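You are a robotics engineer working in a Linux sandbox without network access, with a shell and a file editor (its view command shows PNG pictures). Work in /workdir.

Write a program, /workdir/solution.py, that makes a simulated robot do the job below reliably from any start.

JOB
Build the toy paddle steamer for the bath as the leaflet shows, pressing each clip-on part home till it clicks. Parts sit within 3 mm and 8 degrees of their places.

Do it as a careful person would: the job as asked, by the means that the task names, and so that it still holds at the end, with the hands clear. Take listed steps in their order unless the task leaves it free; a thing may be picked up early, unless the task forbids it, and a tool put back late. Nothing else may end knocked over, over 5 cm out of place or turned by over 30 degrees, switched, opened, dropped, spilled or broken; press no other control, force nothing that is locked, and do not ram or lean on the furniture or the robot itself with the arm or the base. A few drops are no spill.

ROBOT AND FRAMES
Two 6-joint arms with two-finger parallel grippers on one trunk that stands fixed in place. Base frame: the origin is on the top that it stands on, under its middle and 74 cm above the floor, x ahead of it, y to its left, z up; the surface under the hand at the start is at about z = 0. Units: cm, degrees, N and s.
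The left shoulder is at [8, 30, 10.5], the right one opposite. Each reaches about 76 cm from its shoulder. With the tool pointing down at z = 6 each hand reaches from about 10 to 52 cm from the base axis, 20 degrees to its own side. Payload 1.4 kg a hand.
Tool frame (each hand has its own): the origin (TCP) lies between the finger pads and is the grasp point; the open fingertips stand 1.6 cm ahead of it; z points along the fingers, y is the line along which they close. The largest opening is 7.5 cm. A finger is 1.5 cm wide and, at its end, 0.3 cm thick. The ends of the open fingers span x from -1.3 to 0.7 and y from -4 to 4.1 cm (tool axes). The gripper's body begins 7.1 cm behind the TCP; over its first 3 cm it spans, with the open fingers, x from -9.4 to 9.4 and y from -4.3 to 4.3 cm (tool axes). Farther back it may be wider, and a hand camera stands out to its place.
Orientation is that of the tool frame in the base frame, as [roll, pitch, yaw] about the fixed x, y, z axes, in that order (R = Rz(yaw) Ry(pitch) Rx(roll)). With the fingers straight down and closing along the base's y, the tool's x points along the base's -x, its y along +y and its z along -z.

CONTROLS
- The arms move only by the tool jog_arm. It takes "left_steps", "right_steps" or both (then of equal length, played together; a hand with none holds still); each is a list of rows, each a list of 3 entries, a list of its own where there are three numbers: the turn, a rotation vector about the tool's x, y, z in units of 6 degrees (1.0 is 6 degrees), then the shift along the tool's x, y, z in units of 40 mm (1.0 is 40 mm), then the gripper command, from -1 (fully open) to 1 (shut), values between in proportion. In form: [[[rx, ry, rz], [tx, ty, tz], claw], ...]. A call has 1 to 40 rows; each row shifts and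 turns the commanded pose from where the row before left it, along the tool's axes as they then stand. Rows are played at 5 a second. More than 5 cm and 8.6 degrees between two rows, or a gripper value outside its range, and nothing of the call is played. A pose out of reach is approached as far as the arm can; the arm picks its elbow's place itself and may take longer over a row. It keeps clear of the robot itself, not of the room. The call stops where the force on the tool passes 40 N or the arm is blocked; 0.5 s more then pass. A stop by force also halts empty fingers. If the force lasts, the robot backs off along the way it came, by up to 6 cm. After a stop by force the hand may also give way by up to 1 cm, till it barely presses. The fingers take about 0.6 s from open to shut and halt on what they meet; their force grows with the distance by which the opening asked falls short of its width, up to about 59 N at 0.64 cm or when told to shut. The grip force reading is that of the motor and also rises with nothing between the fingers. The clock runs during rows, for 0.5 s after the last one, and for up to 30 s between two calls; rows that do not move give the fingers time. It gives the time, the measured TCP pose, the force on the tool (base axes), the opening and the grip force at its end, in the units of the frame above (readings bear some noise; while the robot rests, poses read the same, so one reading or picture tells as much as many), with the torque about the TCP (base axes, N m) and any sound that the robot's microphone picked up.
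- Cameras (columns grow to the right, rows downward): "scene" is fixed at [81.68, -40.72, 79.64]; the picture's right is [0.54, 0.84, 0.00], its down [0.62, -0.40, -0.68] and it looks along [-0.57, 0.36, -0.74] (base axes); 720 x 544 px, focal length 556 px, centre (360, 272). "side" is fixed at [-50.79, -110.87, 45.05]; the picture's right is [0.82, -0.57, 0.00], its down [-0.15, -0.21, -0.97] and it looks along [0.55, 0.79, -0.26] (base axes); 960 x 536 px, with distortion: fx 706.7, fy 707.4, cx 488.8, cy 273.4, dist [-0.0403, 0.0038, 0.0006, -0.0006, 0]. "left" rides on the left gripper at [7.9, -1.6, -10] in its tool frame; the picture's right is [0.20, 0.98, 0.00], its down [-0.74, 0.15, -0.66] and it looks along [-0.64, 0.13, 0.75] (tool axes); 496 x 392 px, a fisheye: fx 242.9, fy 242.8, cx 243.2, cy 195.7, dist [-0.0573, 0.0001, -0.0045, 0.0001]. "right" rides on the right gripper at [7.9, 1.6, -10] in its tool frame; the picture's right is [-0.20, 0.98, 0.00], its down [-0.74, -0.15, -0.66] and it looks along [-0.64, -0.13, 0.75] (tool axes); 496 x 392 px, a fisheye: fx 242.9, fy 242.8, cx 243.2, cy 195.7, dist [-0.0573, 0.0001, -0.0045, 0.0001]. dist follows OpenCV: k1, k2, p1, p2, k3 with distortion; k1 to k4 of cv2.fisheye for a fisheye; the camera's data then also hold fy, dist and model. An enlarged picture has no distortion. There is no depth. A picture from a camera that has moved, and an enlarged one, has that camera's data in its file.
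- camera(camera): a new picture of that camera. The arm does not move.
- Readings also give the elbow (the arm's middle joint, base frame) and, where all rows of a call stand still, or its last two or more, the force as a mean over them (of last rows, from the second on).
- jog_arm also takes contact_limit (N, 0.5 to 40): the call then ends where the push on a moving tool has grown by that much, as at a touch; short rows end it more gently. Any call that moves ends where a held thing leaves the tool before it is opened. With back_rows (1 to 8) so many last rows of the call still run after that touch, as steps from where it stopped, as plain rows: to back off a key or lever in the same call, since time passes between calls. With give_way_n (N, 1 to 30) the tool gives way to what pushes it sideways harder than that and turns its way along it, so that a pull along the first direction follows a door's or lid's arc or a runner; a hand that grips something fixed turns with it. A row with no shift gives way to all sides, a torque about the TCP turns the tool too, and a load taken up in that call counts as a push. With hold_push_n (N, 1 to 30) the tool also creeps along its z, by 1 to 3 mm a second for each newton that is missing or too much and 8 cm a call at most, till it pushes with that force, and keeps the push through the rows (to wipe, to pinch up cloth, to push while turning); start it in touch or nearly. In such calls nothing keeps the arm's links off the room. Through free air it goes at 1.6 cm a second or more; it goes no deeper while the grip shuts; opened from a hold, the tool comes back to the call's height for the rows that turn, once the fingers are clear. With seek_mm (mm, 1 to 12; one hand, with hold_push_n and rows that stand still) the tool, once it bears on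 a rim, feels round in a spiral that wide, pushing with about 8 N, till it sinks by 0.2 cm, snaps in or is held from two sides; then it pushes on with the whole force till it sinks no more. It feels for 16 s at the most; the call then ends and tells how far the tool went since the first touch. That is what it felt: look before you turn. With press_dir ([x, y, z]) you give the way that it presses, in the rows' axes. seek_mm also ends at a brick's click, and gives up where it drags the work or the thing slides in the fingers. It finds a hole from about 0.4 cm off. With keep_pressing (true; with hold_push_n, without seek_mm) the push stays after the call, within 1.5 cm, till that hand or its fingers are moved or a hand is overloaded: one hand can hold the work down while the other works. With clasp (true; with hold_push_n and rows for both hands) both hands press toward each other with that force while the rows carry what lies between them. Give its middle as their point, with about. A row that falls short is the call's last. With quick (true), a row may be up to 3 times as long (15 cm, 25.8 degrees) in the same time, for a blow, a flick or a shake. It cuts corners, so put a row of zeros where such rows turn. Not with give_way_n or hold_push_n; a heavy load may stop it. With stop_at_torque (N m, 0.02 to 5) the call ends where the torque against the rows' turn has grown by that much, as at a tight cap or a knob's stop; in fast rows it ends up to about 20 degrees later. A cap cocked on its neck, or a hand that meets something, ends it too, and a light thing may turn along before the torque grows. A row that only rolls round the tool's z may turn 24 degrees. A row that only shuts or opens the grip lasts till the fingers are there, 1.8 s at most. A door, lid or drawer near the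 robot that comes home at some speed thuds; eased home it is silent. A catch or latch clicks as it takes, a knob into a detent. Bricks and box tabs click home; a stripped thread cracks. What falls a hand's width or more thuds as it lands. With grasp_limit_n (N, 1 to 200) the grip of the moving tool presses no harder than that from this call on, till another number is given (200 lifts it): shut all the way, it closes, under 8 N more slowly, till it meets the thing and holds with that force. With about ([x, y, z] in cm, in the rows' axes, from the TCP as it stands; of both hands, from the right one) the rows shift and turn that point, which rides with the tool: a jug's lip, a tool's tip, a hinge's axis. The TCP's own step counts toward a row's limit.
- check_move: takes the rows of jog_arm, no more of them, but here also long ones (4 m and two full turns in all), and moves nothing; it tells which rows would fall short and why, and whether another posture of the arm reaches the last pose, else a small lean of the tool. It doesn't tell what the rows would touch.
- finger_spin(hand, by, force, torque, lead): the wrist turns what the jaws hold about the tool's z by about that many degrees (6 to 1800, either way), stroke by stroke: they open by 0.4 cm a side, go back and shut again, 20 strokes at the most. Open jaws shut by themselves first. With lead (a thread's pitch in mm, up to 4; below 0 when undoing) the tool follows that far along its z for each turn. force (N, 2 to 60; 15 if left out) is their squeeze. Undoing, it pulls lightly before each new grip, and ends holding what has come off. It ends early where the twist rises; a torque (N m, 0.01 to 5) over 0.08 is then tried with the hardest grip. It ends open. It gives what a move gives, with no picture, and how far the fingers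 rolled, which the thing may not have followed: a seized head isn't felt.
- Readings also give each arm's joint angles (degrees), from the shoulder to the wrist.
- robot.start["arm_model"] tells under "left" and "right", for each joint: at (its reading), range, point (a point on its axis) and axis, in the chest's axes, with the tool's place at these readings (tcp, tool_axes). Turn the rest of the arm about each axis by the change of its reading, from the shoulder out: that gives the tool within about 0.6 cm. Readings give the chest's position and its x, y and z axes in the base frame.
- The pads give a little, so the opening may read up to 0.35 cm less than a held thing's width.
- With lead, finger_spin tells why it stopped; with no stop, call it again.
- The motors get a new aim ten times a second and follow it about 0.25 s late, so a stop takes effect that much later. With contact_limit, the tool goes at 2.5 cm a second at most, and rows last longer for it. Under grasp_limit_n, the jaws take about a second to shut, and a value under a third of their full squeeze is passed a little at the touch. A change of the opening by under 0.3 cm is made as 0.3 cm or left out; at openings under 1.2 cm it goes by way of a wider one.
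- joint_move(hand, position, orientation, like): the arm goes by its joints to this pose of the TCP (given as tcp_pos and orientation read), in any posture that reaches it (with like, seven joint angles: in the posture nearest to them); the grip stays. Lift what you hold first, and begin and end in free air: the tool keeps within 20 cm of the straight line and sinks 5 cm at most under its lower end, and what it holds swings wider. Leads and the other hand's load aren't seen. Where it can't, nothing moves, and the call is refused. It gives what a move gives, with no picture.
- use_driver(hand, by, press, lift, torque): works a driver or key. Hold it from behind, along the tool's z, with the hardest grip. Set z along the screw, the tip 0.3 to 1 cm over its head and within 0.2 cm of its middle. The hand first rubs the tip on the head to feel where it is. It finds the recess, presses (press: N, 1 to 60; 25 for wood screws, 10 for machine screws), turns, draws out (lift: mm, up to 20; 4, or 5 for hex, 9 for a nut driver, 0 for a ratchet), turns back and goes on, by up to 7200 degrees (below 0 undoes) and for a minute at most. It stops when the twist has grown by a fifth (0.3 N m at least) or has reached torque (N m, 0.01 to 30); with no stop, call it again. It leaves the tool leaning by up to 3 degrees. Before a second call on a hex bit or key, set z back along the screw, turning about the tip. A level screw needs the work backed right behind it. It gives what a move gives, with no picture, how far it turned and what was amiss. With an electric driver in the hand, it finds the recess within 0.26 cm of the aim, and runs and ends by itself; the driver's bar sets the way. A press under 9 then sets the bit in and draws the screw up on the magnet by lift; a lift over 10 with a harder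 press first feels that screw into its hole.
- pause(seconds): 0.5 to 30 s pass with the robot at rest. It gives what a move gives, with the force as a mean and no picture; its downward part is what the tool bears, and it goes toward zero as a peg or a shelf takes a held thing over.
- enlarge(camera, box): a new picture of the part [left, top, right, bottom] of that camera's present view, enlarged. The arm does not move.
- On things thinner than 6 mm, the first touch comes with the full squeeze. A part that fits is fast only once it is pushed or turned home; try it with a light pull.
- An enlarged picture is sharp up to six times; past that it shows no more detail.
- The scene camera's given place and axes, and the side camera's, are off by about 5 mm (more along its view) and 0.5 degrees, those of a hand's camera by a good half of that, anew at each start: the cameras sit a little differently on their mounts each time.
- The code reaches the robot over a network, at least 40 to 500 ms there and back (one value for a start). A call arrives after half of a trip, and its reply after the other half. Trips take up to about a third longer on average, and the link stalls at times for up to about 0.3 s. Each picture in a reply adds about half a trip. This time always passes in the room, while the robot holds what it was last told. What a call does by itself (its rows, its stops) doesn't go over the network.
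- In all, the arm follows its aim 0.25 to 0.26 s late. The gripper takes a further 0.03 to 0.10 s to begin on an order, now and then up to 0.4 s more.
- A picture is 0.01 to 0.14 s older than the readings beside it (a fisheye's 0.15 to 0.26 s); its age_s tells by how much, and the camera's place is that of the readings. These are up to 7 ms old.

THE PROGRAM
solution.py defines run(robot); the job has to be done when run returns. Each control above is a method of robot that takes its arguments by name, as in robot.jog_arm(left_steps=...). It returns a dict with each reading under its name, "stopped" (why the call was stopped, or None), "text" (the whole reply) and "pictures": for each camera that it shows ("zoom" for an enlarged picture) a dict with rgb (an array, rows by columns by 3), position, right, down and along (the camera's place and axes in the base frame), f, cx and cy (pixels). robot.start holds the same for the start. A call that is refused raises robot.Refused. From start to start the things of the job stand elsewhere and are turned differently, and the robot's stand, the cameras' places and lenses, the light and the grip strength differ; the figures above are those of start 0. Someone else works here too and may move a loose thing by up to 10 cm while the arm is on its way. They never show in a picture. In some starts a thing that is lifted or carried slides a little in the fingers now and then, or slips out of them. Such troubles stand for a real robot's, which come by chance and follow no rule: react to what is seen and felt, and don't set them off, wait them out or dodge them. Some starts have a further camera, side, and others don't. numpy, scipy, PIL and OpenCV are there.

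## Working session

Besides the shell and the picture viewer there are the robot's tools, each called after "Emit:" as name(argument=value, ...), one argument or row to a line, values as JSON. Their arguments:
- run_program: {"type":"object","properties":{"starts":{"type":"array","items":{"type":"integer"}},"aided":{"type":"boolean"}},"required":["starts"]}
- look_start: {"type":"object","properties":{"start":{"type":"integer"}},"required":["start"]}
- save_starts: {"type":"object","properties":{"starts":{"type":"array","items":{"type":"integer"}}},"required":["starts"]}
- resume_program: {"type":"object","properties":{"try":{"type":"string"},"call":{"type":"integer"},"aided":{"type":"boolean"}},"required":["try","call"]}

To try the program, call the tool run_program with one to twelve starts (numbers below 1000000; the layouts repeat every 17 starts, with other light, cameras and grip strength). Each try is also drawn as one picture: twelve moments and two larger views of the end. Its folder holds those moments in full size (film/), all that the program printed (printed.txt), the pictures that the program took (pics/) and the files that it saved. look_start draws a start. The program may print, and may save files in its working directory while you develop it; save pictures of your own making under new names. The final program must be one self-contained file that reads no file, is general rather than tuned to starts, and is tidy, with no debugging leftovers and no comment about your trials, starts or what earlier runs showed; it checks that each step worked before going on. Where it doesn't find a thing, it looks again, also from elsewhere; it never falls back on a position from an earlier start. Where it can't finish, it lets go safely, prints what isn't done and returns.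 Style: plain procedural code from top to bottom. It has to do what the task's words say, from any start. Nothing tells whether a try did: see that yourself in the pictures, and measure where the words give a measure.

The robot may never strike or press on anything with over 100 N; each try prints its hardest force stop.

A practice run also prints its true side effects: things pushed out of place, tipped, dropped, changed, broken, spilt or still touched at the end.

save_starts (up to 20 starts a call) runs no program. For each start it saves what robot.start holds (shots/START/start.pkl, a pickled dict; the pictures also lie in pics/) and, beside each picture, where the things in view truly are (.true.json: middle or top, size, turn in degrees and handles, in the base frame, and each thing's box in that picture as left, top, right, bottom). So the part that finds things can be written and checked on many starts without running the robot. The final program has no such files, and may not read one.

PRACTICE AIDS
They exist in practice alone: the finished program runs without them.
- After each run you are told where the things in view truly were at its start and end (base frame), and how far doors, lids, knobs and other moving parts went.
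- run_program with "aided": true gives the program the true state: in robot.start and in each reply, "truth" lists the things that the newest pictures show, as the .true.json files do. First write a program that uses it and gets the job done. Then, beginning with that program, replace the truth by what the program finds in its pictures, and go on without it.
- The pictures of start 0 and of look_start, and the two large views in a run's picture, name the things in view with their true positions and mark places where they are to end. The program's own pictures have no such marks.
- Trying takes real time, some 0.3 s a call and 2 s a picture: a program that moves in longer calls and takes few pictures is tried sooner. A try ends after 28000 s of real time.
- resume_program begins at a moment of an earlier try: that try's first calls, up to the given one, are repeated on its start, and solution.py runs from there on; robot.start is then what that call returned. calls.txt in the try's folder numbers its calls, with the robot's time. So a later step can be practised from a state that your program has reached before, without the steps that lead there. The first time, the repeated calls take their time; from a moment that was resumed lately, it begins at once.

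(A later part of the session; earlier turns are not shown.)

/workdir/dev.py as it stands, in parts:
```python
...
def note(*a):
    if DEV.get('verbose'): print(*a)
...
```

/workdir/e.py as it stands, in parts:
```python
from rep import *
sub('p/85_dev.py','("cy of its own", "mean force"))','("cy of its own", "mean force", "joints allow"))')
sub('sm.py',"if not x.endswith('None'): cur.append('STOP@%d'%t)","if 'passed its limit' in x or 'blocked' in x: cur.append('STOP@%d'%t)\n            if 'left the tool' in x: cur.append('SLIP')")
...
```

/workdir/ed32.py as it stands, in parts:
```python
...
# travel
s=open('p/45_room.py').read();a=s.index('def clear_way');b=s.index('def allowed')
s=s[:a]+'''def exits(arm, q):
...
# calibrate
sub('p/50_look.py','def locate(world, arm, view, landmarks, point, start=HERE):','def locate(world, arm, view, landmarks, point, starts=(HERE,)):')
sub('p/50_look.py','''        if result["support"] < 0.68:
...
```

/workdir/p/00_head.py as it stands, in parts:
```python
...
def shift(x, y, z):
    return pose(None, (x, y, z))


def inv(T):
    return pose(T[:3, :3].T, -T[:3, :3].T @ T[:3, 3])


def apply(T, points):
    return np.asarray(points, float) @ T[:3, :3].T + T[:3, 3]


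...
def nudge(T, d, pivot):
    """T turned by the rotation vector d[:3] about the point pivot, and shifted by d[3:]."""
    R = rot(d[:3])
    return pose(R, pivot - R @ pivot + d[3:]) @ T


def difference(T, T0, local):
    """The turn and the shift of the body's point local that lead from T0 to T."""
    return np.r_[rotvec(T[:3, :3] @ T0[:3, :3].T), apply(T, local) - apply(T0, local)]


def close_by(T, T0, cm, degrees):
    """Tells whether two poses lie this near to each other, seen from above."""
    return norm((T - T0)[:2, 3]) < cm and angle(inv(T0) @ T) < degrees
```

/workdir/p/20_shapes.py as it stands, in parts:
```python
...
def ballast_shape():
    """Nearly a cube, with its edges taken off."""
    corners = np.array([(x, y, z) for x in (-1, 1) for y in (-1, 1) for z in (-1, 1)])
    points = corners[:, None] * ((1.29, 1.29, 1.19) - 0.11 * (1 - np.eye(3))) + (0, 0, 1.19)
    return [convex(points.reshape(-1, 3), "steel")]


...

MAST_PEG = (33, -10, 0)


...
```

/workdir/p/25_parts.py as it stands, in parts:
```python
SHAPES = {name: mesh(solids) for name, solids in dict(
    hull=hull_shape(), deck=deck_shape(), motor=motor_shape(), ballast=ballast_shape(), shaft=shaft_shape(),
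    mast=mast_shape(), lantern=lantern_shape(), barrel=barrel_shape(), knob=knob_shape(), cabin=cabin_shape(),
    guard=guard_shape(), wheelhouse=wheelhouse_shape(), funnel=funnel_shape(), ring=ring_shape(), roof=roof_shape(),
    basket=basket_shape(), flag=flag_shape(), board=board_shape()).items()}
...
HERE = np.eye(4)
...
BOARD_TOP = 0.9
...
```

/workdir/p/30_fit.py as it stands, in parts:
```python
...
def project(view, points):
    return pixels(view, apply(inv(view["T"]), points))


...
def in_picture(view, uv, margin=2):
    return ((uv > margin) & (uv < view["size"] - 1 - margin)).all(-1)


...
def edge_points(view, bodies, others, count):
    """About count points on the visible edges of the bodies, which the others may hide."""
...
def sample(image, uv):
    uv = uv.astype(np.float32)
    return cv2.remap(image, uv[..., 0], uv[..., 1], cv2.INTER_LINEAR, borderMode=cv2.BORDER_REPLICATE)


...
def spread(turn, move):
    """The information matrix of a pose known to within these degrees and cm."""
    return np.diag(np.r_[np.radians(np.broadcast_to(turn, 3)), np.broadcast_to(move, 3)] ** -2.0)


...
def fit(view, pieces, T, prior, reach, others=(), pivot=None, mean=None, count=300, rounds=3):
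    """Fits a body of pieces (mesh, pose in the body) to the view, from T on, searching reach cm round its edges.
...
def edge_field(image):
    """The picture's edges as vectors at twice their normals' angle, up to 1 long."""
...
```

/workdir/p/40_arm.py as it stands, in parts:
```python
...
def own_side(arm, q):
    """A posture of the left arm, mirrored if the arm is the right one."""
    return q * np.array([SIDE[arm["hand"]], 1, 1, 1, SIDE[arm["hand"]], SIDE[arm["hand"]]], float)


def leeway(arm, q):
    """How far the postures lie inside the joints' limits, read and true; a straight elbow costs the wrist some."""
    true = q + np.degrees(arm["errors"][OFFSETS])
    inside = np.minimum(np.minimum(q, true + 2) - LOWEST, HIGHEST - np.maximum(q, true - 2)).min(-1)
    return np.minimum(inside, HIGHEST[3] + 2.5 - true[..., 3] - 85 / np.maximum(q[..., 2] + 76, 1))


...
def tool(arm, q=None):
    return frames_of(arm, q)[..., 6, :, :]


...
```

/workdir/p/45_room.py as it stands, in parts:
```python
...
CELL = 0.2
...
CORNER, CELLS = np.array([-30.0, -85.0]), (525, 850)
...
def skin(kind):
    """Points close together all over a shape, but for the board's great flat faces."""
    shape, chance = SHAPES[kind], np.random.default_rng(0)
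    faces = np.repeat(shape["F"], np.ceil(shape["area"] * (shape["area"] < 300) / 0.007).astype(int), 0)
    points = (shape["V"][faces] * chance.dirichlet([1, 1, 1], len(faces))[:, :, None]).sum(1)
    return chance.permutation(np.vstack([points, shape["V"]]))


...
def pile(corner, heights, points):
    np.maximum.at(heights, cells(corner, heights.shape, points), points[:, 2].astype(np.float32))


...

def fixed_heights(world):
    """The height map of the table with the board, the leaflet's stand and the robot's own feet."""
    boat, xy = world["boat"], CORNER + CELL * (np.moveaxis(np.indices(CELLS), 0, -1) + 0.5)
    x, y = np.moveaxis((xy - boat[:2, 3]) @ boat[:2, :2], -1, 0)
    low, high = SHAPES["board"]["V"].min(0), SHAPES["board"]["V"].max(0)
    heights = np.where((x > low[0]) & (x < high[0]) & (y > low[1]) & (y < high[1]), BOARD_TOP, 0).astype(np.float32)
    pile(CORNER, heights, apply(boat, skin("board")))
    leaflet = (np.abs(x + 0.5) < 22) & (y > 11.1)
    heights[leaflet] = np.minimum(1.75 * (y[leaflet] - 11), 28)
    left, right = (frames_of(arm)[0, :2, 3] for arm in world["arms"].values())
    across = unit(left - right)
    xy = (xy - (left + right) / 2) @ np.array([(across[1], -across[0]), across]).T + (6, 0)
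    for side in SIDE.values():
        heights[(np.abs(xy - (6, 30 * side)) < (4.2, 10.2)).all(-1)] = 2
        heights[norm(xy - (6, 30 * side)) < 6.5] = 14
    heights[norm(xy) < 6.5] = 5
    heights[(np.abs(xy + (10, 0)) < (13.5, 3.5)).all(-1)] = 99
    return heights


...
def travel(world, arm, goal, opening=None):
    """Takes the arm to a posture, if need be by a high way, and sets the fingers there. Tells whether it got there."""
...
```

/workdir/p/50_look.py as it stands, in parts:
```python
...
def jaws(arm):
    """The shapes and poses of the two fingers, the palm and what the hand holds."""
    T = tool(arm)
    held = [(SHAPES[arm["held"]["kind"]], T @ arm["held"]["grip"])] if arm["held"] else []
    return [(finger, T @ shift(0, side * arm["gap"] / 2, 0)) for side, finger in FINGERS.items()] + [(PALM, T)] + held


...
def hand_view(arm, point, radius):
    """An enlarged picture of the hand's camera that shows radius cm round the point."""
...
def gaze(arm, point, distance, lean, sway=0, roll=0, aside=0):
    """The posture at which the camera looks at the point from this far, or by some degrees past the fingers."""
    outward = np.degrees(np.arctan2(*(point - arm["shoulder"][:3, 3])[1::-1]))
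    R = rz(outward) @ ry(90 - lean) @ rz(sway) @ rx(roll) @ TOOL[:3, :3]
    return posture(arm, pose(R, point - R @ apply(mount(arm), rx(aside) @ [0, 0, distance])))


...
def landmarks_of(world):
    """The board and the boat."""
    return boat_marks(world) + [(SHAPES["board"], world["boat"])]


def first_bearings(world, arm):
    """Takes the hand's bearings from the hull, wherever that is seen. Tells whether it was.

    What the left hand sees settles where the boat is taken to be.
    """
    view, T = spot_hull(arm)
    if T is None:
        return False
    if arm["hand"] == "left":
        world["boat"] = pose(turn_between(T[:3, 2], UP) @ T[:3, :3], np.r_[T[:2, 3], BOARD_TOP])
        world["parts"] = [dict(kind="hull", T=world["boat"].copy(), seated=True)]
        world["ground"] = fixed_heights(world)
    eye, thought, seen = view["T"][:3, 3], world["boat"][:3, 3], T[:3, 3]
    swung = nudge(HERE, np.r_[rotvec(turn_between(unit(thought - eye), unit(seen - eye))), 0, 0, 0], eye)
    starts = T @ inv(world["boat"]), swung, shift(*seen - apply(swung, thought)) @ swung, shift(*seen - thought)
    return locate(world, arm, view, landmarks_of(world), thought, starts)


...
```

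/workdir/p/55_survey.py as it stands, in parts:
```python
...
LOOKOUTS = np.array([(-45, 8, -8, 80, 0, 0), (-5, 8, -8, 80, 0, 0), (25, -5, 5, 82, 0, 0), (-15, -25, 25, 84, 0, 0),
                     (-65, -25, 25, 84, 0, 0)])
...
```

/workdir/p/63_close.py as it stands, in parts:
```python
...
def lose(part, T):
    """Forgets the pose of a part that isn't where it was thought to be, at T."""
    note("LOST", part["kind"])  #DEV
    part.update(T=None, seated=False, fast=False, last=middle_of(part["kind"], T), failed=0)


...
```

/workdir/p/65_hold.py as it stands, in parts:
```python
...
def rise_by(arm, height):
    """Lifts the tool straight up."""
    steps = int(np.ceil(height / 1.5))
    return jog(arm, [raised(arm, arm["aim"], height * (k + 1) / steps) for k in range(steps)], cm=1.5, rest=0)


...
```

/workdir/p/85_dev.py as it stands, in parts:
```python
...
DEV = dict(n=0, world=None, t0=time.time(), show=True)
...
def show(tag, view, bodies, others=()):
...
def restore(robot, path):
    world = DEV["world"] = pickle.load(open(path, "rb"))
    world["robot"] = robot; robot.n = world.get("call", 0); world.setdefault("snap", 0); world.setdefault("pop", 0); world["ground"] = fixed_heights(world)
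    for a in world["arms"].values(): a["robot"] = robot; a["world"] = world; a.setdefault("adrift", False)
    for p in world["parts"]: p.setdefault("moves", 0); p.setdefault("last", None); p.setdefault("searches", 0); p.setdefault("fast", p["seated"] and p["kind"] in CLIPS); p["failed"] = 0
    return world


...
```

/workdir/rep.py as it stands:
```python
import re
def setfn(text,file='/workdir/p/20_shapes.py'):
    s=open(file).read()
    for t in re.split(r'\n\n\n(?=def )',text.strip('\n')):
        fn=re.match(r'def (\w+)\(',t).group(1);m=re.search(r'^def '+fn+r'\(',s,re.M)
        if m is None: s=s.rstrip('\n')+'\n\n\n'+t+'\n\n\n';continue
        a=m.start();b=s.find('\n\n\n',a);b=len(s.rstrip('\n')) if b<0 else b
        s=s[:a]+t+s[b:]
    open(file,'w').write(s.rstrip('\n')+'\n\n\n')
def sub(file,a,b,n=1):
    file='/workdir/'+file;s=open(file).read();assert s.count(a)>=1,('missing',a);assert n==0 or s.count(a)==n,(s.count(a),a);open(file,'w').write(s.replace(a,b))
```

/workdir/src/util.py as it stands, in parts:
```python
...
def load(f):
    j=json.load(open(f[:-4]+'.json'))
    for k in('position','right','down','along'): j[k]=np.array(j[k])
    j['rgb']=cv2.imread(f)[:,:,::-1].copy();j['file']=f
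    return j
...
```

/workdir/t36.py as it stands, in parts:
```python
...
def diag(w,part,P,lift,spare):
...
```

```bash
cd /workdir; python - <<'EOF'
from rep import *
sub('p/20_shapes.py','((1.29, 1.29, 1.19) - 0.11 * (1 - np.eye(3))) + (0, 0, 1.19)','((1.3, 1.3, 1.2) - 0.115 * (1 - np.eye(3))) + (0, 0, 1.2)')
EOF
awk '/saved w03/{p=1} p' runs/035_start396/log.txt | grep -v " pic \|down " | cut -c1-190 | head -90; cat p/40_arm.py
```

```text
 654.0 #459 c71 saved w03.pkl call 459
 654.0 #459 c71 STEP 3 deck rss ['206328', '188536']
 654.0 #459 c71 plan deck take 1.42 (best 1.23) put 2.65 total 4.07 (seat best 2.64) h 0 g 39 3.93 end 0 1 [43.34 -0.24  4.86] 1.00
 654.0 #460 c71    allowed? every row is in reach
 654.0 #460 c71    hover 0.00 [1.6 1.6 1.6 1.6 1.6 1.6 1.6 1.6 1.6 1.6]
 654.0 #460 c71 travel left [-70.82   5.88  18.14  61.3   -8.5   98.  ] 1 short 0.40 
 665.6 #464 c71 locate left reach 0.42 support 0.75 n 673 [-0.25 -0.19  0.06] [ 0.01 -0.02 -0.02] chi 2.3
 665.6 #465 c72 refit guard support 0.82 n 528 [-0.04  0.34  0.  ] [ 0.   -0.15 -0.3 ]
 665.6 #465 c72    rested guard 0.10 0.65 free 0.82 depth -2.12%
 665.6 #465 c72    rested guard 3 0.67 free 0.82 depth -2.39%
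 665.6 #466 c72 refit guard support 0.81 n 494 [ 0.52  0.56 -0.41] [-0.17 -0.16 -0.22]
 665.6 #466 c72    rested guard 0.10 0.76 free 0.81 depth -1.51%
 665.6 #467 c72 refit basket support 0.84 n 246 [ 0.4   0.39 -0.  ] [-0.06 -0.18 -0.11]
 665.6 #467 c72    rested basket 0.10 0.84 free 0.84 depth -0.72%
 665.6 #468 c72 refit deck support 0.85 n 601 [ 0.12  0.43 -0.12] [-0.09  0.   -0.17]
 665.6 #468 c72    off [-0.03  0.18  1.61] gap 0.66 spare 2.2 True
 671.2 #470 c72 refit deck support 0.84 n 585 [ 0.18 -0.16  0.04] [-0.    0.   -0.04]
 671.2 #470 c72    off [-0.02 -0.02 -0.01] gap 0.66 spare 2.2 True
 676.0 #473 c72 at grasp [ 0.   -0.01 -0.02] [0.7 0.  2.1]
 678.8 #475 c72 closed gap 3.90 width 3.93 49.30 [ 2.1 -2.2  4.5]
 680.1 #477 c72 refit deck support 0.82 n 575 [ 0.02 -0.02 -0.06] [-0.04 -0.05 -0.08]
 680.1 #477 c72 grip off plan [ 0.02 -0.23  0.06] [-0.03  0.04  0.04]
 680.1 #477 c72    suited turn 0.00 gap 0.30 free 8.3
 680.1 #477 c72    hover 0.00 [1.23 1.6  1.6  1.6  1.6  1.6  1.6  1.6  1.6  1.6 ]
 680.1 #477 c72 travel left [-39.85  43.38 -45.32  80.81  -9.41  49.04] 1 short 0.40 
 684.4 #478 c72 travel left [-39.85  43.38 -45.32  80.81  -9.41  49.04] 1 short 0.40 
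 688.1 #481 c73 locate left reach 0.40 support 0.20 n 273 [ 0.11  0.14 -0.48] [ 0.01 -0.15  0.16] chi 9.8
 688.1 #481 c73    boat support 0.20 [0. 0. 0.] [0. 0. 0.]
 688.1 #482 c73 refit deck support 0.83 n 567 [ 0.01 -0.11  0.08] [ 0.01 -0.02 -0.01]
 688.1 #482 c73    suited turn 0.00 gap 0.30 free 8.1
 688.1 #482 c73 travel left [-39.82  42.82 -42.7   78.86  -9.55  49.16] 1 short 0.54 
 693.8 #485 c73 locate left reach 0.40 support 0.21 n 251 [-0.15  0.13  0.08] [-0.06  0.    0.26] chi 6.4
 693.8 #485 c73    boat support 0.20 [0. 0. 0.] [0. 0. 0.]
 693.8 #485 c73 PUT BACK deck 0.20
 693.8 #485 c73    hover 4.00 [-2.81 -2.31 -1.81 -1.31 -0.81 -0.31  0.19  0.69  1.19  1.6 ]
 693.8 #485 c74 travel left [-70.71   4.84  11.79  68.33  -8.05  97.95] 1 short 0.15 
 700.4 #488 c74 locate left reach 0.42 support 0.19 n 614 [-0.47  0.04  0.11] [-0.16 -0.44  0.  ] chi 16.5
 700.4 #489 c74 refit guard support 0.18 n 522 [ 2.51 -2.83  2.17] [ 0.29  0.78 -0.15]
 700.4 #489 c74 LOST guard
 700.4 #490 c74 refit guard support 0.82 n 495 [-0.23  0.21 -0.89] [-0.07 -0.17 -0.11]
 700.4 #490 c74    rested guard 0.10 0.79 free 0.82 depth -1.11%
 700.4 #491 c74 refit basket support 0.84 n 232 [0.23 0.31 0.  ] [-0.01  0.08 -0.17]
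 700.4 #491 c74    rested basket 0.10 0.83 free 0.84 depth -1.14%
 700.4 #492 c74 refit deck support 0.83 n 575 [-0.07 -1.12  0.15] [ 0.    0.01 -0.04]
 700.4 #492 c74    suited turn 0.02 gap 0.30 free 18.4
 717.0 #503 c75 refit deck support 0.84 n 590 [-0.44  1.34  0.18] [ 0.12 -0.18 -0.09]
 717.0 #503 c75    rested deck 0.10 0.66 free 0.84 depth -2.88%
 717.0 #503 c75    rested deck 3 0.52 free 0.84 depth -3.67%
 717.0 #503 c75 STEP 19 look_over
 717.0 #503 c75 travel left [ 85. -10.   5.  82.   0.   0.] 1 short 0.16 
 725.8 #504 c75 travel right [25.09 16.28 18.92 14.08 38.09 82.67] 1 short 0.40 
 731.7 #506 c75 locate right reach 0.44 support 0.26 n 609 [0.49 0.06 0.19] [0.14 0.36 0.34] chi 18.6
 731.7 #507 c75 locate right reach 0.44 support 0.13 n 505 [ 0.19  0.32 -0.37] [-0.26 -0.09 -0.07] chi 11.9
 731.7 #508 c76 refit motor support 0.25 n 553 [-1.76 -2.04 -2.19] [ 0.14 -0.23 -0.53]
 731.7 #508 c76 IS ON? motor 0.18 free 0.00 colour 0.03 [ 0.2  -0.13 -0.55] [-0.02  0.01 -0.21] False False
 731.7 #508 c76 travel right [25.09 16.28 18.92 14.08 38.09 82.67] 1 short 0.40 
 735.6 #510 c76 locate right reach 0.44 support 0.27 n 618 [ 0.73 -0.21  0.04] [0.03 0.64 0.13] chi 32.6
 735.6 #511 c76 locate right reach 0.44 support 0.17 n 486 [ 0.18  0.16 -0.47] [-0.26  0.2  -0.49] chi 34.2
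 735.6 #512 c77 refit motor support 0.22 n 643 [-3.64 -1.37 -3.09] [ 0.11 -0.3  -0.33]
 735.6 #512 c77 IS ON? motor 0.17 free 0.00 colour 0.03 [ 0.48 -0.45  0.52] [ 0.01 -0.   -0.13] False False
 735.6 #512 c77 LOST motor
 735.6 #512 c77 travel right [ 18.94  40.2  -31.14  78.9   25.58  81.81] 1 short 0.40 
 740.6 #514 c77 locate right reach 0.42 support 0.18 n 628 [-0.02  0.09 -0.38] [-0.22  0.37  0.06] chi 16.8
 740.6 #515 c77 locate right reach 0.42 support 0.18 n 603 [-0.28 -0.63 -0.05] [-0.36 -0.11 -0.15] chi 26.3
 740.6 #516 c78 refit ballast support 0.05 n 317 [0.61 1.52 0.05] [0.31 0.09 0.1 ]
 740.6 #516 c78 IS ON? ballast 0.02 free 0.00 colour 1.00 [-0.54  1.21 -1.66] [0.01 0.01 0.01] False False
 740.6 #516 c78 travel right [15.08  2.32 28.93 21.19 40.58 77.67] 1 short 0.40 
 745.6 #518 c78 locate right reach 0.44 support 0.28 n 691 [ 0.69 -0.05 -0.16] [-0.28  0.34 -0.13] chi 26.8
 745.6 #519 c78 locate right reach 0.44 support 0.13 n 557 [ 0.5   0.22 -0.6 ] [-0.47  0.13  0.03] chi 34.6
 745.6 #520 c79 refit shaft support 0.09 n 344 [ 2.76  0.59 -0.49] [-0.03  0.55 -0.12]
 745.6 #520 c79 IS ON? shaft 0.11 free 0.00 colour 0.22 [-2.63  1.07  0.08] [-0.    0.01 -0.04] False False
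 745.6 #520 c79 travel right [15.08  2.32 28.93 21.19 40.58 77.67] 1 short 0.40 
 749.5 #522 c79 locate right reach 0.44 support 0.26 n 700 [ 0.79 -0.27 -0.13] [-0.08  0.52 -0.02] chi 30.8
 749.5 #523 c79 locate right reach 0.44 support 0.16 n 560 [-0.22  0.14  0.43] [-0.36  0.26  0.  ] chi 15.5
 749.5 #524 c80 refit shaft support 0.13 n 389 [ 4.13  2.9  -0.72] [0.17 0.24 0.05]
 749.5 #524 c80 IS ON? shaft 0.11 free 0.00 colour 0.19 [6.38 1.21 0.2 ] [-0.01  0.03  0.21] False False
 749.5 #524 c80 LOST shaft
 749.5 #524 c80 RESULT deck False fast None 0
 749.5 #524 c80 STEP 19 look_over
 749.5 #524 c80 travel right [ 18.94  40.2  -31.14  78.9   25.58  81.81] 1 short 0.40 
 754.4 #526 c80 locate right reach 0.42 support 0.19 n 635 [ 0.11  0.12 -0.15] [-0.25  0.38  0.08] chi 14.5
 754.4 #527 c80 locate right reach 0.42 support 0.24 n 635 [ 0.08  0.11 -0.68] [-0.55 -0.06 -0.47] chi 52.4
 754.4 #528 c81 refit ballast support 0.05 n 317 [-0.68  3.04  1.72] [0.25 0.12 0.15]
 754.4 #528 c81 IS ON? ballast 0.03 free 0.00 colour 1.00 [-0.3   0.26 -0.04] [-0.02  0.   -0.01] False False
 754.4 #528 c81 saved w00b.pkl call 528
 754.4 #528 c81 STEP 0 motor rss ['206376', '149088']
 754.4 #528 c82 FIND motor [43.41  6.66  4.1 ]
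 754.4 #528 c82 travel right [23.87 13.28 21.95 14.84 38.78 81.39] 1 short 0.40 
 760.1 #530 c82 locate right reach 0.45 support 0.24 n 644 [0.4  0.08 0.11] [0.02 0.39 0.25] chi 13.3
 760.1 #532 c82 identify [43.41  6.66  2.3 ] []
# ---------------------------------------------------------------- the arms

# A posture holds the angles of the base, shoulder and elbow and of the wrist's pitch, sway and roll.
SIDE = dict(left=1, right=-1)
LOWEST = np.array([-140, -80, -62, -87, -87, -117])
HIGHEST = np.array([140, 115, 82, 87, 87, 117])
LINKS = np.array([(0, 0, 0), (2, 0, 0), (0, 0, 26.4), (24.5, 0, 6), (7.4, 0, 0), (0, 0, 0)])
AXES = (2, 1, 1, 1, 2, 0)
TOOL = pose(ry(90), (16.63, 0, -4.4))
WIDEST = 7.5

# The errors of an arm's readings: joint offsets, the shoulder's pose, a part that passes as the arm moves on,
# and the pose of the camera's mount about the fingertips. Turns are in radians.
OFFSETS, FOOT, PASSING, MOUNT = (slice(k, k + 6) for k in range(0, 24, 6))
DOUBT = np.r_[[0.04] * 6, [0.01] * 3, 2.5, 2.5, 0.2, [0.0035] * 3, [0.11] * 3, [0.006] * 3, [0.05] * 3]


def chain(q):
    """The frames of the six joints and of the tool, seen from the shoulder, for one posture or many."""
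    q, T, frames = np.radians(q), HERE, []
    for j, axis in enumerate(AXES):
        a, b = (axis + 1) % 3, (axis + 2) % 3
        M = np.zeros(q.shape[:-1] + (4, 4)) + pose(None, LINKS[j])
        M[..., a, a] = M[..., b, b] = np.cos(q[..., j])
        M[..., b, a] = np.sin(q[..., j])
        M[..., a, b] = -M[..., b, a]
        T = T @ M
        frames.append(T)
    return np.stack(frames + [T @ TOOL], -3)


def solve(T):
    """The postures that put the tool at the poses T, seen from the shoulder; they pass a limit where none does."""
    R = T[..., :3, :3] @ TOOL[:3, :3].T
    x, y, z = np.moveaxis(T[..., :3, 3] - R @ TOOL[:3, 3], -1, 0)
    base = np.arctan2(y, x)
    c, s = np.cos(base)[..., None], np.sin(base)[..., None]
    ahead, aside = c * R[..., 0, :] + s * R[..., 1, :], c * R[..., 1, :] - s * R[..., 0, :]
    pitch = np.arctan2(-R[..., 2, 0], ahead[..., 0])
    u, v = np.hypot(x, y) - LINKS[1, 0] - LINKS[4, 0] * np.cos(pitch), z + LINKS[4, 0] * np.sin(pitch)
    upper, lower, far = norm(LINKS[2]), norm(LINKS[3]), np.hypot(u, v)
    shoulder = np.arctan2(u, v) - np.arccos(np.clip((upper ** 2 + far ** 2 - lower ** 2) / (2 * upper * far), -1, 1))
    forearm = (np.arctan2(upper * np.cos(shoulder) - v, u - upper * np.sin(shoulder))
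               + np.arctan2(LINKS[3, 2], LINKS[3, 0]))
    return np.degrees(np.stack([base, shoulder, forearm - shoulder, pitch - forearm,
                                np.arcsin(np.clip(aside[..., 0], -1, 1)),
                                np.arctan2(-aside[..., 2], aside[..., 1])], -1))


def own_side(arm, q):
    """A posture of the left arm, mirrored if the arm is the right one."""
    return q * np.array([SIDE[arm["hand"]], 1, 1, 1, SIDE[arm["hand"]], SIDE[arm["hand"]]], float)


def leeway(arm, q):
    """How far the postures lie inside the joints' limits, read and true; a straight elbow costs the wrist some."""
    true = q + np.degrees(arm["errors"][OFFSETS])
    inside = np.minimum(np.minimum(q, true + 2) - LOWEST, HIGHEST - np.maximum(q, true - 2)).min(-1)
    return np.minimum(inside, HIGHEST[3] + 2.5 - true[..., 3] - 85 / np.maximum(q[..., 2] + 76, 1))


def slip(d):
    return pose(rot(d[:3]), d[3:])


def tool_reading(hand, reply):
    R = Rotation.from_euler("xyz", reply[hand + "_orientation"], degrees=True).as_matrix()
    return pose(R, reply[hand + "_tcp_pos"])


def make_arm(world, robot, hand):
    lens = robot.start["pictures"][hand]
    arm = dict(world=world, robot=robot, hand=hand, shoulder=shift(6, 30 * SIDE[hand], 10.5), errors=np.zeros(24),
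               doubt=np.diag(DOUBT ** 2), lens=lens, held=None, located=False, adrift=False, opening=WIDEST,
               camera=inv(tool_reading(hand, robot.start)) @ given_camera(lens))
    read(arm, robot.start)
    arm["aim"] = arm["q"]
    return arm


def read(arm, reply):
    """Takes in the readings of a reply."""
    hand = arm["hand"]
    q = solve(inv(arm["shoulder"]) @ tool_reading(hand, reply))
    keep = np.ones(24)
    keep[PASSING] = np.exp(-norm(q - arm.get("q", q)) / 10)
    arm["errors"] = arm["errors"] * keep
    arm["doubt"] = arm["doubt"] * np.outer(keep, keep) + np.diag((1 - keep ** 2) * DOUBT ** 2)
    arm.update(q=q, gap=reply[hand + "_finger_gap"], force=np.array(reply[hand + "_wrist_force"]), reply=reply,
               moved=True)
    arm["world"]["snap"] += "snap" in str(reply.get("heard"))


def frames_of(arm, q=None, errors=None):
    """Where the joints and the tool truly are, at the present posture or at others."""
    errors = arm["errors"] if errors is None else errors
    frames = arm["shoulder"] @ slip(errors[FOOT]) @ chain((arm["q"] if q is None else q) + np.degrees(errors[OFFSETS]))
    frames[..., 6, :, :] = frames[..., 6, :, :] @ slip(errors[PASSING])
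    return frames


def tool(arm, q=None):
    return frames_of(arm, q)[..., 6, :, :]


def mount(arm, errors=None):
    """The camera's pose in the tool's frame."""
    return slip((arm["errors"] if errors is None else errors)[MOUNT]) @ arm["camera"]


def posture(arm, T):
    """The joint readings at which the tool truly is at the poses T."""
    errors = arm["errors"]
    return (solve(inv(arm["shoulder"] @ slip(errors[FOOT])) @ T @ inv(slip(errors[PASSING])))
            - np.degrees(errors[OFFSETS]))


def jacobian(arm, point, q=None):
    """How a point that rides with the tool moves, in cm for each radian of each joint."""
    frames = frames_of(arm, q)[..., :6, :, :]
    axes = np.stack([frames[..., j, :3, axis] for j, axis in enumerate(AXES)], -2)
    return np.swapaxes(np.cross(axes, point[..., None, :] - frames[..., :3, 3]), -1, -2)


def between(a, b, cm, degrees):
    """Postures from just after a up to b, so close that the tool shifts and turns by no more than this."""
    T = chain(np.linspace(a, b, 9))[:, 6]
    turn = np.degrees(norm(rotvec(np.swapaxes(T[:-1, :3, :3], 1, 2) @ T[1:, :3, :3])))
    count = int(np.ceil(8.2 * max(norm(np.diff(T[:, :3, 3], axis=0)).max() / cm, turn.max() / degrees, 0.01)))
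    return np.linspace(a, b, count + 1)[1:]


def rows_for(path, opening):
    """The rows that lead the tool from the first posture through the others."""
    T = chain(np.array(path))[:, 6]
    return [[(np.degrees(rotvec(D[:3, :3])) / 6).tolist(), (D[:3, 3] / 4).tolist(), 1 - 2 * opening / WIDEST]
            for D in (inv(a) @ b for a, b in zip(T, T[1:]))]


def jog(arm, postures, opening=None, cm=4.0, degrees=8.0, rest=1, **options):
    """Leads the arm's command through the postures, then holds it for rest rows. Tells whether it got there."""
    arm["opening"] = arm["opening"] if opening is None else float(np.clip(opening, 0, WIDEST))
    path = [arm["aim"]]
    for q in postures:
        path.extend(between(path[-1], np.clip(q, LOWEST, HIGHEST), cm, degrees))
    rows = rows_for(path + [path[-1]] * rest, arm["opening"])
    for k in range(0, len(rows), 40):
        read(arm, arm["robot"].jog_arm(**{arm["hand"] + "_steps": rows[k:k + 40]}, **options))
        if arm["reply"]["stopped"] or "out of reach" in arm["reply"]["text"]:
            arm.update(aim=arm["q"], adrift=True)
            return False
    arm["aim"] = path[-1]
    return True


def steady(arm):
    """Sends the arm to the pose that it is meant to have, since a move that is cut short leaves its command unknown."""
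    q = np.clip(arm["aim"], LOWEST + 1, HIGHEST - 1)
    T = arm["shoulder"] @ chain(q)[6]
    turn = Rotation.from_matrix(T[:3, :3]).as_euler("xyz", degrees=True)
    try:
        read(arm, arm["robot"].joint_move(hand=arm["hand"], position=T[:3, 3].tolist(), orientation=turn.tolist(),
                                          like=list(arm["reply"][arm["hand"] + "_joint angles"])))
    except arm["robot"].Refused:
        return
    arm.update(aim=arm["q"] if arm["reply"]["stopped"] else q, adrift=bool(arm["reply"]["stopped"]))
```

```bash
cd /workdir; cp -r p p_bak036pre; cat > p/78_moved.py <<'EOF'
# ---------------------------------------------------------------- finding the board again after someone has moved it

def board_move(world, arm):
    """The level move of the board with the boat that the hand's camera shows, or nothing."""
    middle, marks = world["boat"][:3, 3], landmarks_of(world)
    view, found = hand_view(arm, middle, 36), []
    gx, gy = (cv2.GaussianBlur(g, (0, 0), 1.5) for g in edge_field(view["image"]))
    grid = np.moveaxis(np.mgrid[-12:12.1:0.4, -12:12.1:0.4, 0:1], 0, -1).reshape(-1, 3)
    for turn in np.radians(np.arange(-21, 22, 1.5)):
        M = nudge(HERE, np.r_[0, 0, turn, 0, 0, 0], middle)
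        edges = edge_points(view, [(shape, M @ T) for shape, T in marks], (), 300)
        uv, double = project(view, edges["X"][:, None] + grid), (edges["across"] @ [1, 1j])[:, None] ** 2
        score = (np.maximum(sample(gx, uv) * double.real + sample(gy, uv) * double.imag, 0) * in_picture(view, uv)).sum(0)
        found.append((score.max() / max(len(uv), 1), shift(*grid[score.argmax()]) @ M))
    prior, best = spread((0.3, 0.3, 2), (1, 1, 0.15)), dict(support=0, points=0)
    for _, M in sorted(found, key=lambda pair: -pair[0])[:5]:
        T = fit(view, marks, M, prior, 0.8, jaws(arm), middle, M, 400)["T"]
        best = max(best, fit(view, marks, T, prior, 0.1, jaws(arm), middle, M, 700, 1), key=lambda r: r["support"])
    note("board move support %.2f n %d" % (best["support"], best["points"]), best["points"] and difference(best["T"], HERE, middle))  #DEV
    if best["points"]: show("board", view, [(s, best["T"] @ T) for s, T in marks], jaws(arm))  #DEV
    if best["support"] < 0.55 or best["points"] < 150:
        return None
    return nudge(HERE, difference(best["T"], HERE, middle) * (0, 0, 1, 1, 1, 0), middle)


def on_board(boat, kind, T, margin=0):
    """The share of a part that lies over the board."""
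    x, y, _ = apply(inv(boat) @ T, skin(kind)[:200]).T
    return over_board(x, y, margin).mean()


def move_board(world, M):
    """Moves the board and what is on it in the world's picture. What it has pushed or slid from under is forgotten."""
    before, after = world["boat"], M @ world["boat"]
    for part in world["parts"]:
        kind, T = part["kind"], part["T"]
        if T is not None and (part["seated"] or on_board(before, kind, T) > 0.9):
            part["T"] = M @ T
        elif T is not None and on_board(before, kind, T) + on_board(after, kind, T, 2) > 0:
            lose(part, T)
    for arm in world["arms"].values():
        arm["doubt"][8:11, 8:11] += np.diag([0.004, 0.2, 0.2]) ** 2
        if arm["held"] and on_board(before, arm["held"]["kind"], arm["move"]["start"]) > 0.5:
            arm["move"]["start"] = M @ arm["move"]["start"]
    edge = apply(inv(world["leaflet"]) @ after, [(x, BOARD_CORNERS[1, 1], 0) for x in (-22, 22)])[:, 1].max()
    world.update(boat=after, leaflet=world["leaflet"] @ shift(0, max(edge, 0), 0), leads=[])
    world["ground"] = fixed_heights(world)


def find_board(world, arm):
    """Lifts the hand clear, and looks from on high for where the board has gone."""
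    note("BOARD MOVED?")  #DEV
    rise_by(arm, max(22 - tool(arm)[2, 3], 1))
    for lean, roll in ((24, 0), (30, 50), (30, -50), (40, 0)):
        travel(world, arm, gaze(arm, world["boat"][:3, 3], 42, lean, 0, roll, 20))
        M = board_move(world, arm)
        if M is not None:
            if not close_by(M @ world["boat"], world["boat"], 0.6, 1):
                move_board(world, M)
            return


EOF
python - <<'EOF'
from rep import *
sub('p/45_room.py','''def fixed_heights(world):
    """The height map of the table with the board, the leaflet's stand and the robot's own feet."""
    boat, xy = world["boat"], CORNER + CELL * (np.moveaxis(np.indices(CELLS), 0, -1) + 0.5)
    x, y = np.moveaxis((xy - boat[:2, 3]) @ boat[:2, :2], -1, 0)
    low, high = SHAPES["board"]["V"].min(0), SHAPES["board"]["V"].max(0)
    heights = np.where((x > low[0]) & (x < high[0]) & (y > low[1]) & (y < high[1]), BOARD_TOP, 0).astype(np.float32)
    pile(CORNER, heights, apply(boat, skin("board")))
    leaflet = (np.abs(x + 0.5) < 22) & (y > 11.1)
    heights[leaflet] = np.minimum(1.75 * (y[leaflet] - 11), 28)
''','''def over_board(boat, points, margin=0):
    """Tells which points lie over the board, or within the margin round it."""
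    local, corners = (points[..., :2] - boat[:2, 3]) @ boat[:2, :2], SHAPES["board"]["V"][:, :2]
    return ((local > corners.min(0) - margin) & (local < corners.max(0) + margin)).all(-1)


def fixed_heights(world):
    """The height map of the table with the board, the leaflet's stand and the robot's own feet."""
    stand, xy = world["leaflet"], CORNER + CELL * (np.moveaxis(np.indices(CELLS), 0, -1) + 0.5)
    heights = np.where(over_board(world["boat"], xy), BOARD_TOP, 0).astype(np.float32)
    pile(CORNER, heights, apply(world["boat"], skin("board")))
    x, y = np.moveaxis((xy - stand[:2, 3]) @ stand[:2, :2], -1, 0)
    leaflet = (np.abs(x) < 22) & (y > 0)
    heights[leaflet] = np.minimum(0.18 + 1.75 * y[leaflet], 28)
''')
sub('p/78_moved.py','''    x, y, _ = apply(inv(boat) @ T, skin(kind)[:200]).T
    return over_board(x, y, margin).mean()
''','''    return over_board(boat, apply(T, skin(kind)[:200]), margin).mean()
''')
sub('p/78_moved.py','''    edge = apply(inv(world["leaflet"]) @ after, [(x, BOARD_CORNERS[1, 1], 0) for x in (-22, 22)])[:, 1].max()
    world.update(boat=after, leaflet=world["leaflet"] @ shift(0, max(edge, 0), 0), leads=[])
''','''    far_edge = [(x, SHAPES["board"]["V"][:, 1].max(), 0) for x in (-22, 22)]
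    pushed = apply(inv(world["leaflet"]) @ after, far_edge)[:, 1].min()
    world.update(boat=after, leaflet=world["leaflet"] @ shift(0, max(pushed, 0), 0), leads=[])
''')
sub('p/50_look.py','''        world["parts"] = [dict(kind="hull", T=world["boat"].copy(), seated=True)]
''','''        world["leaflet"] = world["boat"] @ shift(*LEAFLET_FOOT)
        world["parts"] = [dict(kind="hull", T=world["boat"].copy(), seated=True)]
''')
sub('p/20_shapes.py','''MAST_PEG = (33, -10, 0)
''','''MAST_PEG, LEAFLET_FOOT = (33, -10, 0), (-0.5, 11.1, 0)
''')
sub('p/85_dev.py','''world.setdefault("pop", 0);''','''world.setdefault("alarms", 0); world.setdefault("leaflet", world["boat"] @ shift(*LEAFLET_FOOT)); world.setdefault("surveyed", True);''')
EOF
cat >> dev.py <<'EOF'
def loadw(f):
    w=pickle.load(open(f,'rb'));w.setdefault('leaflet',w['boat']@shift(*LEAFLET_FOOT));w['ground']=fixed_heights(w)
    for a in w['arms'].values(): a['world']=w
    return w
EOF
cat > t57.py <<'EOF'
from dev import *
w=loadw('runs/035_start396/w03.pkl')
for arm in w['arms'].values():
    for q in LOOKOUTS: print('lookout',tool(arm,own_side(arm,q))[:3,3])
    for dy in (-7.5,0,12):
      for dx in (-5,0):
        for lean,roll in ((24,0),(30,50),(30,-50),(40,0)):
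            q=gaze(arm,w['boat'][:3,3]+(dx,dy,0),42,lean,0,roll,20);print(arm['hand'],dx,dy,lean,roll,'leeway %.0f'%leeway(arm,q),tool(arm,q)[:3,3],q)
EOF
python t57.py
```

```text
lookout [28.82  7.76 17.69]
lookout [36.8  25.05 17.81]
lookout [28.02 36.44 18.02]
lookout [20.11 24.8  15.69]
lookout [14.2  17.28 15.61]
left -5 -7.5 24 0 leeway 8 [25.91  4.85 24.57] [-52.15  -3.72 -11.35  75.98  -0.92  -3.66]
left -5 -7.5 30 50 leeway 18 [29.24  9.29 23.28] [-47.53 -16.7    6.01  66.01  -2.93  50.48]
left -5 -7.5 30 -50 leeway 17 [22.77  1.55 24.24] [-55.42 -12.32   0.54  66.63   1.44 -56.36]
left -5 -7.5 40 0 leeway 32 [22.11  9.28 18.79] [-54.92 -35.54  28.87  51.7    1.8   -5.37]
left 0 -7.5 24 0 leeway 7 [30.04  3.93 24.57] [-47.07   3.52 -18.51  75.93  -1.3   -2.76]
left 0 -7.5 30 50 leeway 20 [33.05  8.59 23.28] [-42.91  -9.87   1.02  64.22  -3.17  50.94]
left 0 -7.5 30 -50 leeway 18 [27.15  0.41 24.24] [-49.83  -5.54  -4.95  65.32   0.71 -55.06]
left 0 -7.5 40 0 leeway 37 [25.93  8.08 18.79] [-48.79 -28.49  25.99  47.49   0.51  -3.8 ]
left -5 0 24 0 leeway 6 [24.6  10.9  24.57] [-45.59 -14.73  -2.45  78.14  -0.99  -3.43]
left -5 0 30 50 leeway 13 [27.42 15.68 23.28] [-39.3  -27.27  11.95  70.75  -3.84  52.15]
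left -5 0 30 -50 leeway 13 [21.84  7.28 24.24] [-49.84 -23.01   7.43  70.53   1.84 -56.99]
left -5 0 40 0 leeway 24 [20.33 14.89 18.79] [-49.65 -46.82  31.6   60.36   2.5   -6.17]
left 0 0 24 0 leeway 7 [28.84  9.9  24.57] [-40.31  -7.25  -8.13  76.38  -1.45  -2.32]
left 0 0 30 50 leeway 17 [31.32 14.86 23.28] [-34.97 -19.93   8.13  67.28  -3.94  52.39]
left 0 0 30 -50 leeway 16 [26.35  6.09 24.24] [-43.66 -15.8    3.13  67.57   0.81 -55.16]
left 0 0 40 0 leeway 30 [24.3  13.57 18.79] [-42.29 -39.2   30.09  54.15   0.41  -3.62]
left -5 12 24 0 leeway -0 [22.36 19.34 24.57] [-29.75 -27.8    4.69  84.19  -1.79  -1.39]
left -5 12 30 50 leeway 4 [23.97 24.65 23.28] [-17.38 -39.64  15.69  80.02  -7.77  59.44]
left -5 12 30 -50 leeway 5 [20.53 15.17 24.24] [-36.33 -35.94  12.42  78.59   1.98 -57.08]
left -5 12 40 0 leeway 10 [17.27 22.21 18.79] [-35.86 -60.    31.12  74.13   2.48  -6.01]
left 0 12 24 0 leeway 4 [26.94 18.38 24.57] [-25.32 -19.65   0.78  79.98  -2.18  -0.43]
left 0 12 30 50 leeway 10 [28.24 23.78 23.28] [-16.78 -31.73  13.76  73.83  -6.39  57.  ]
left 0 12 30 -50 leeway 11 [25.36 14.11 24.24] [-29.74 -28.03   9.92  73.07   0.41 -54.28]
left 0 12 40 0 leeway 19 [21.69 20.95 18.79] [-25.99 -52.02  32.03  65.09  -1.65  -1.01]
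lookout [ 28.39 -12.59  17.81]
lookout [ 36.49 -30.19  17.86]
lookout [ 27.7  -41.72  18.11]
lookout [ 19.66 -29.55  15.99]
lookout [ 13.33 -21.89  15.93]
right -5 -7.5 24 0 leeway 5 [ 23.14 -16.61  24.62] [ 48.32 -17.34  -0.1   79.1   -4.9   12.57]
right -5 -7.5 30 50 leeway 12 [ 21.02 -12.7   24.3 ] [ 53.89 -24.76   8.84  72.35  -8.83  66.93]
right -5 -7.5 30 -50 leeway 12 [ 25.13 -21.75  23.29] [ 44.86 -30.77  14.38  71.86  -4.52 -41.06]
right -5 -7.5 40 0 leeway 20 [ 18.32 -19.93  18.86] [ 63.63 -47.5   32.01  64.2  -17.45  23.22]
right 0 -7.5 24 0 leeway 7 [ 27.6  -15.6   24.62] [42.23 -9.71 -5.62 76.83 -4.03 10.38]
right 0 -7.5 30 50 leeway 15 [ 25.73 -11.56  24.3 ] [ 46.51 -17.5    4.7   68.8   -7.14  63.67]
right 0 -7.5 30 -50 leeway 16 [ 29.25 -20.86  23.29] [ 38.9  -23.22  10.85  67.73  -3.47 -43.03]
right 0 -7.5 40 0 leeway 28 [ 22.57 -18.6   18.86] [ 51.34 -40.59  31.02  56.46 -12.36  16.1 ]
right -5 0 24 0 leeway 7 [ 24.54 -11.16  24.62] [53.54 -7.41 -7.61 76.42 -3.71  9.96]
right -5 0 30 50 leeway 16 [21.89 -7.59 24.3 ] [ 57.56 -15.32   3.14  67.99  -6.67  63.04]
right -5 0 30 -50 leeway 17 [ 27.23 -15.96  23.29] [ 50.3  -20.98   9.51  66.73  -3.16 -43.34]
right -5 0 40 0 leeway 30 [ 20.23 -15.12  18.86] [ 61.63 -38.37  30.38  54.52 -11.34  14.93]
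right 0 0 24 0 leeway 8 [ 28.8  -10.15  24.62] [ 48.14  -0.01 -14.49  75.85  -3.23   8.71]
right 0 0 30 50 leeway 18 [26.41 -6.41 24.3 ] [51.48 -8.34 -2.21 66.2  -5.74 61.24]
right 0 0 30 -50 leeway 20 [ 31.14 -15.14  23.29] [ 45.12 -13.9    4.8   64.33  -2.65 -44.33]
right 0 0 40 0 leeway 35 [ 24.22 -13.8   18.86] [ 53.85 -31.25  27.82  49.46  -9.08  11.94]
right -5 12 24 0 leeway 5 [26.56 -1.31 24.62] [ 60.03  13.61 -30.34  77.88  -2.4    7.11]
right -5 12 30 50 leeway 18 [23.35  1.76 24.3 ] [ 62.62   3.87 -14.12  65.58  -4.39  59.07]
right -5 12 30 -50 leeway 21 [30.02 -5.6  23.29] [ 57.33  -1.8   -5.69  62.55  -1.81 -45.55]
right -5 12 40 0 leeway 41 [22.98 -5.94 18.86] [ 63.58 -19.19  21.17  43.5   -6.51   8.9 ]
right 0 12 24 0 leeway 1 [30.67 -0.45 24.62] [ 55.45  22.12 -42.12  81.16  -2.22   6.6 ]
right 0 12 30 50 leeway 17 [27.68  2.84 24.3 ] [ 57.77  10.72 -22.01  66.6   -4.03  58.35]
right 0 12 30 -50 leeway 21 [33.81 -4.97 23.29] [ 52.92   4.74 -12.46  62.81  -1.66 -45.89]
right 0 12 40 0 leeway 42 [26.76 -4.81 18.86] [ 58.38 -12.93  16.73  41.62  -5.81   7.97]
```

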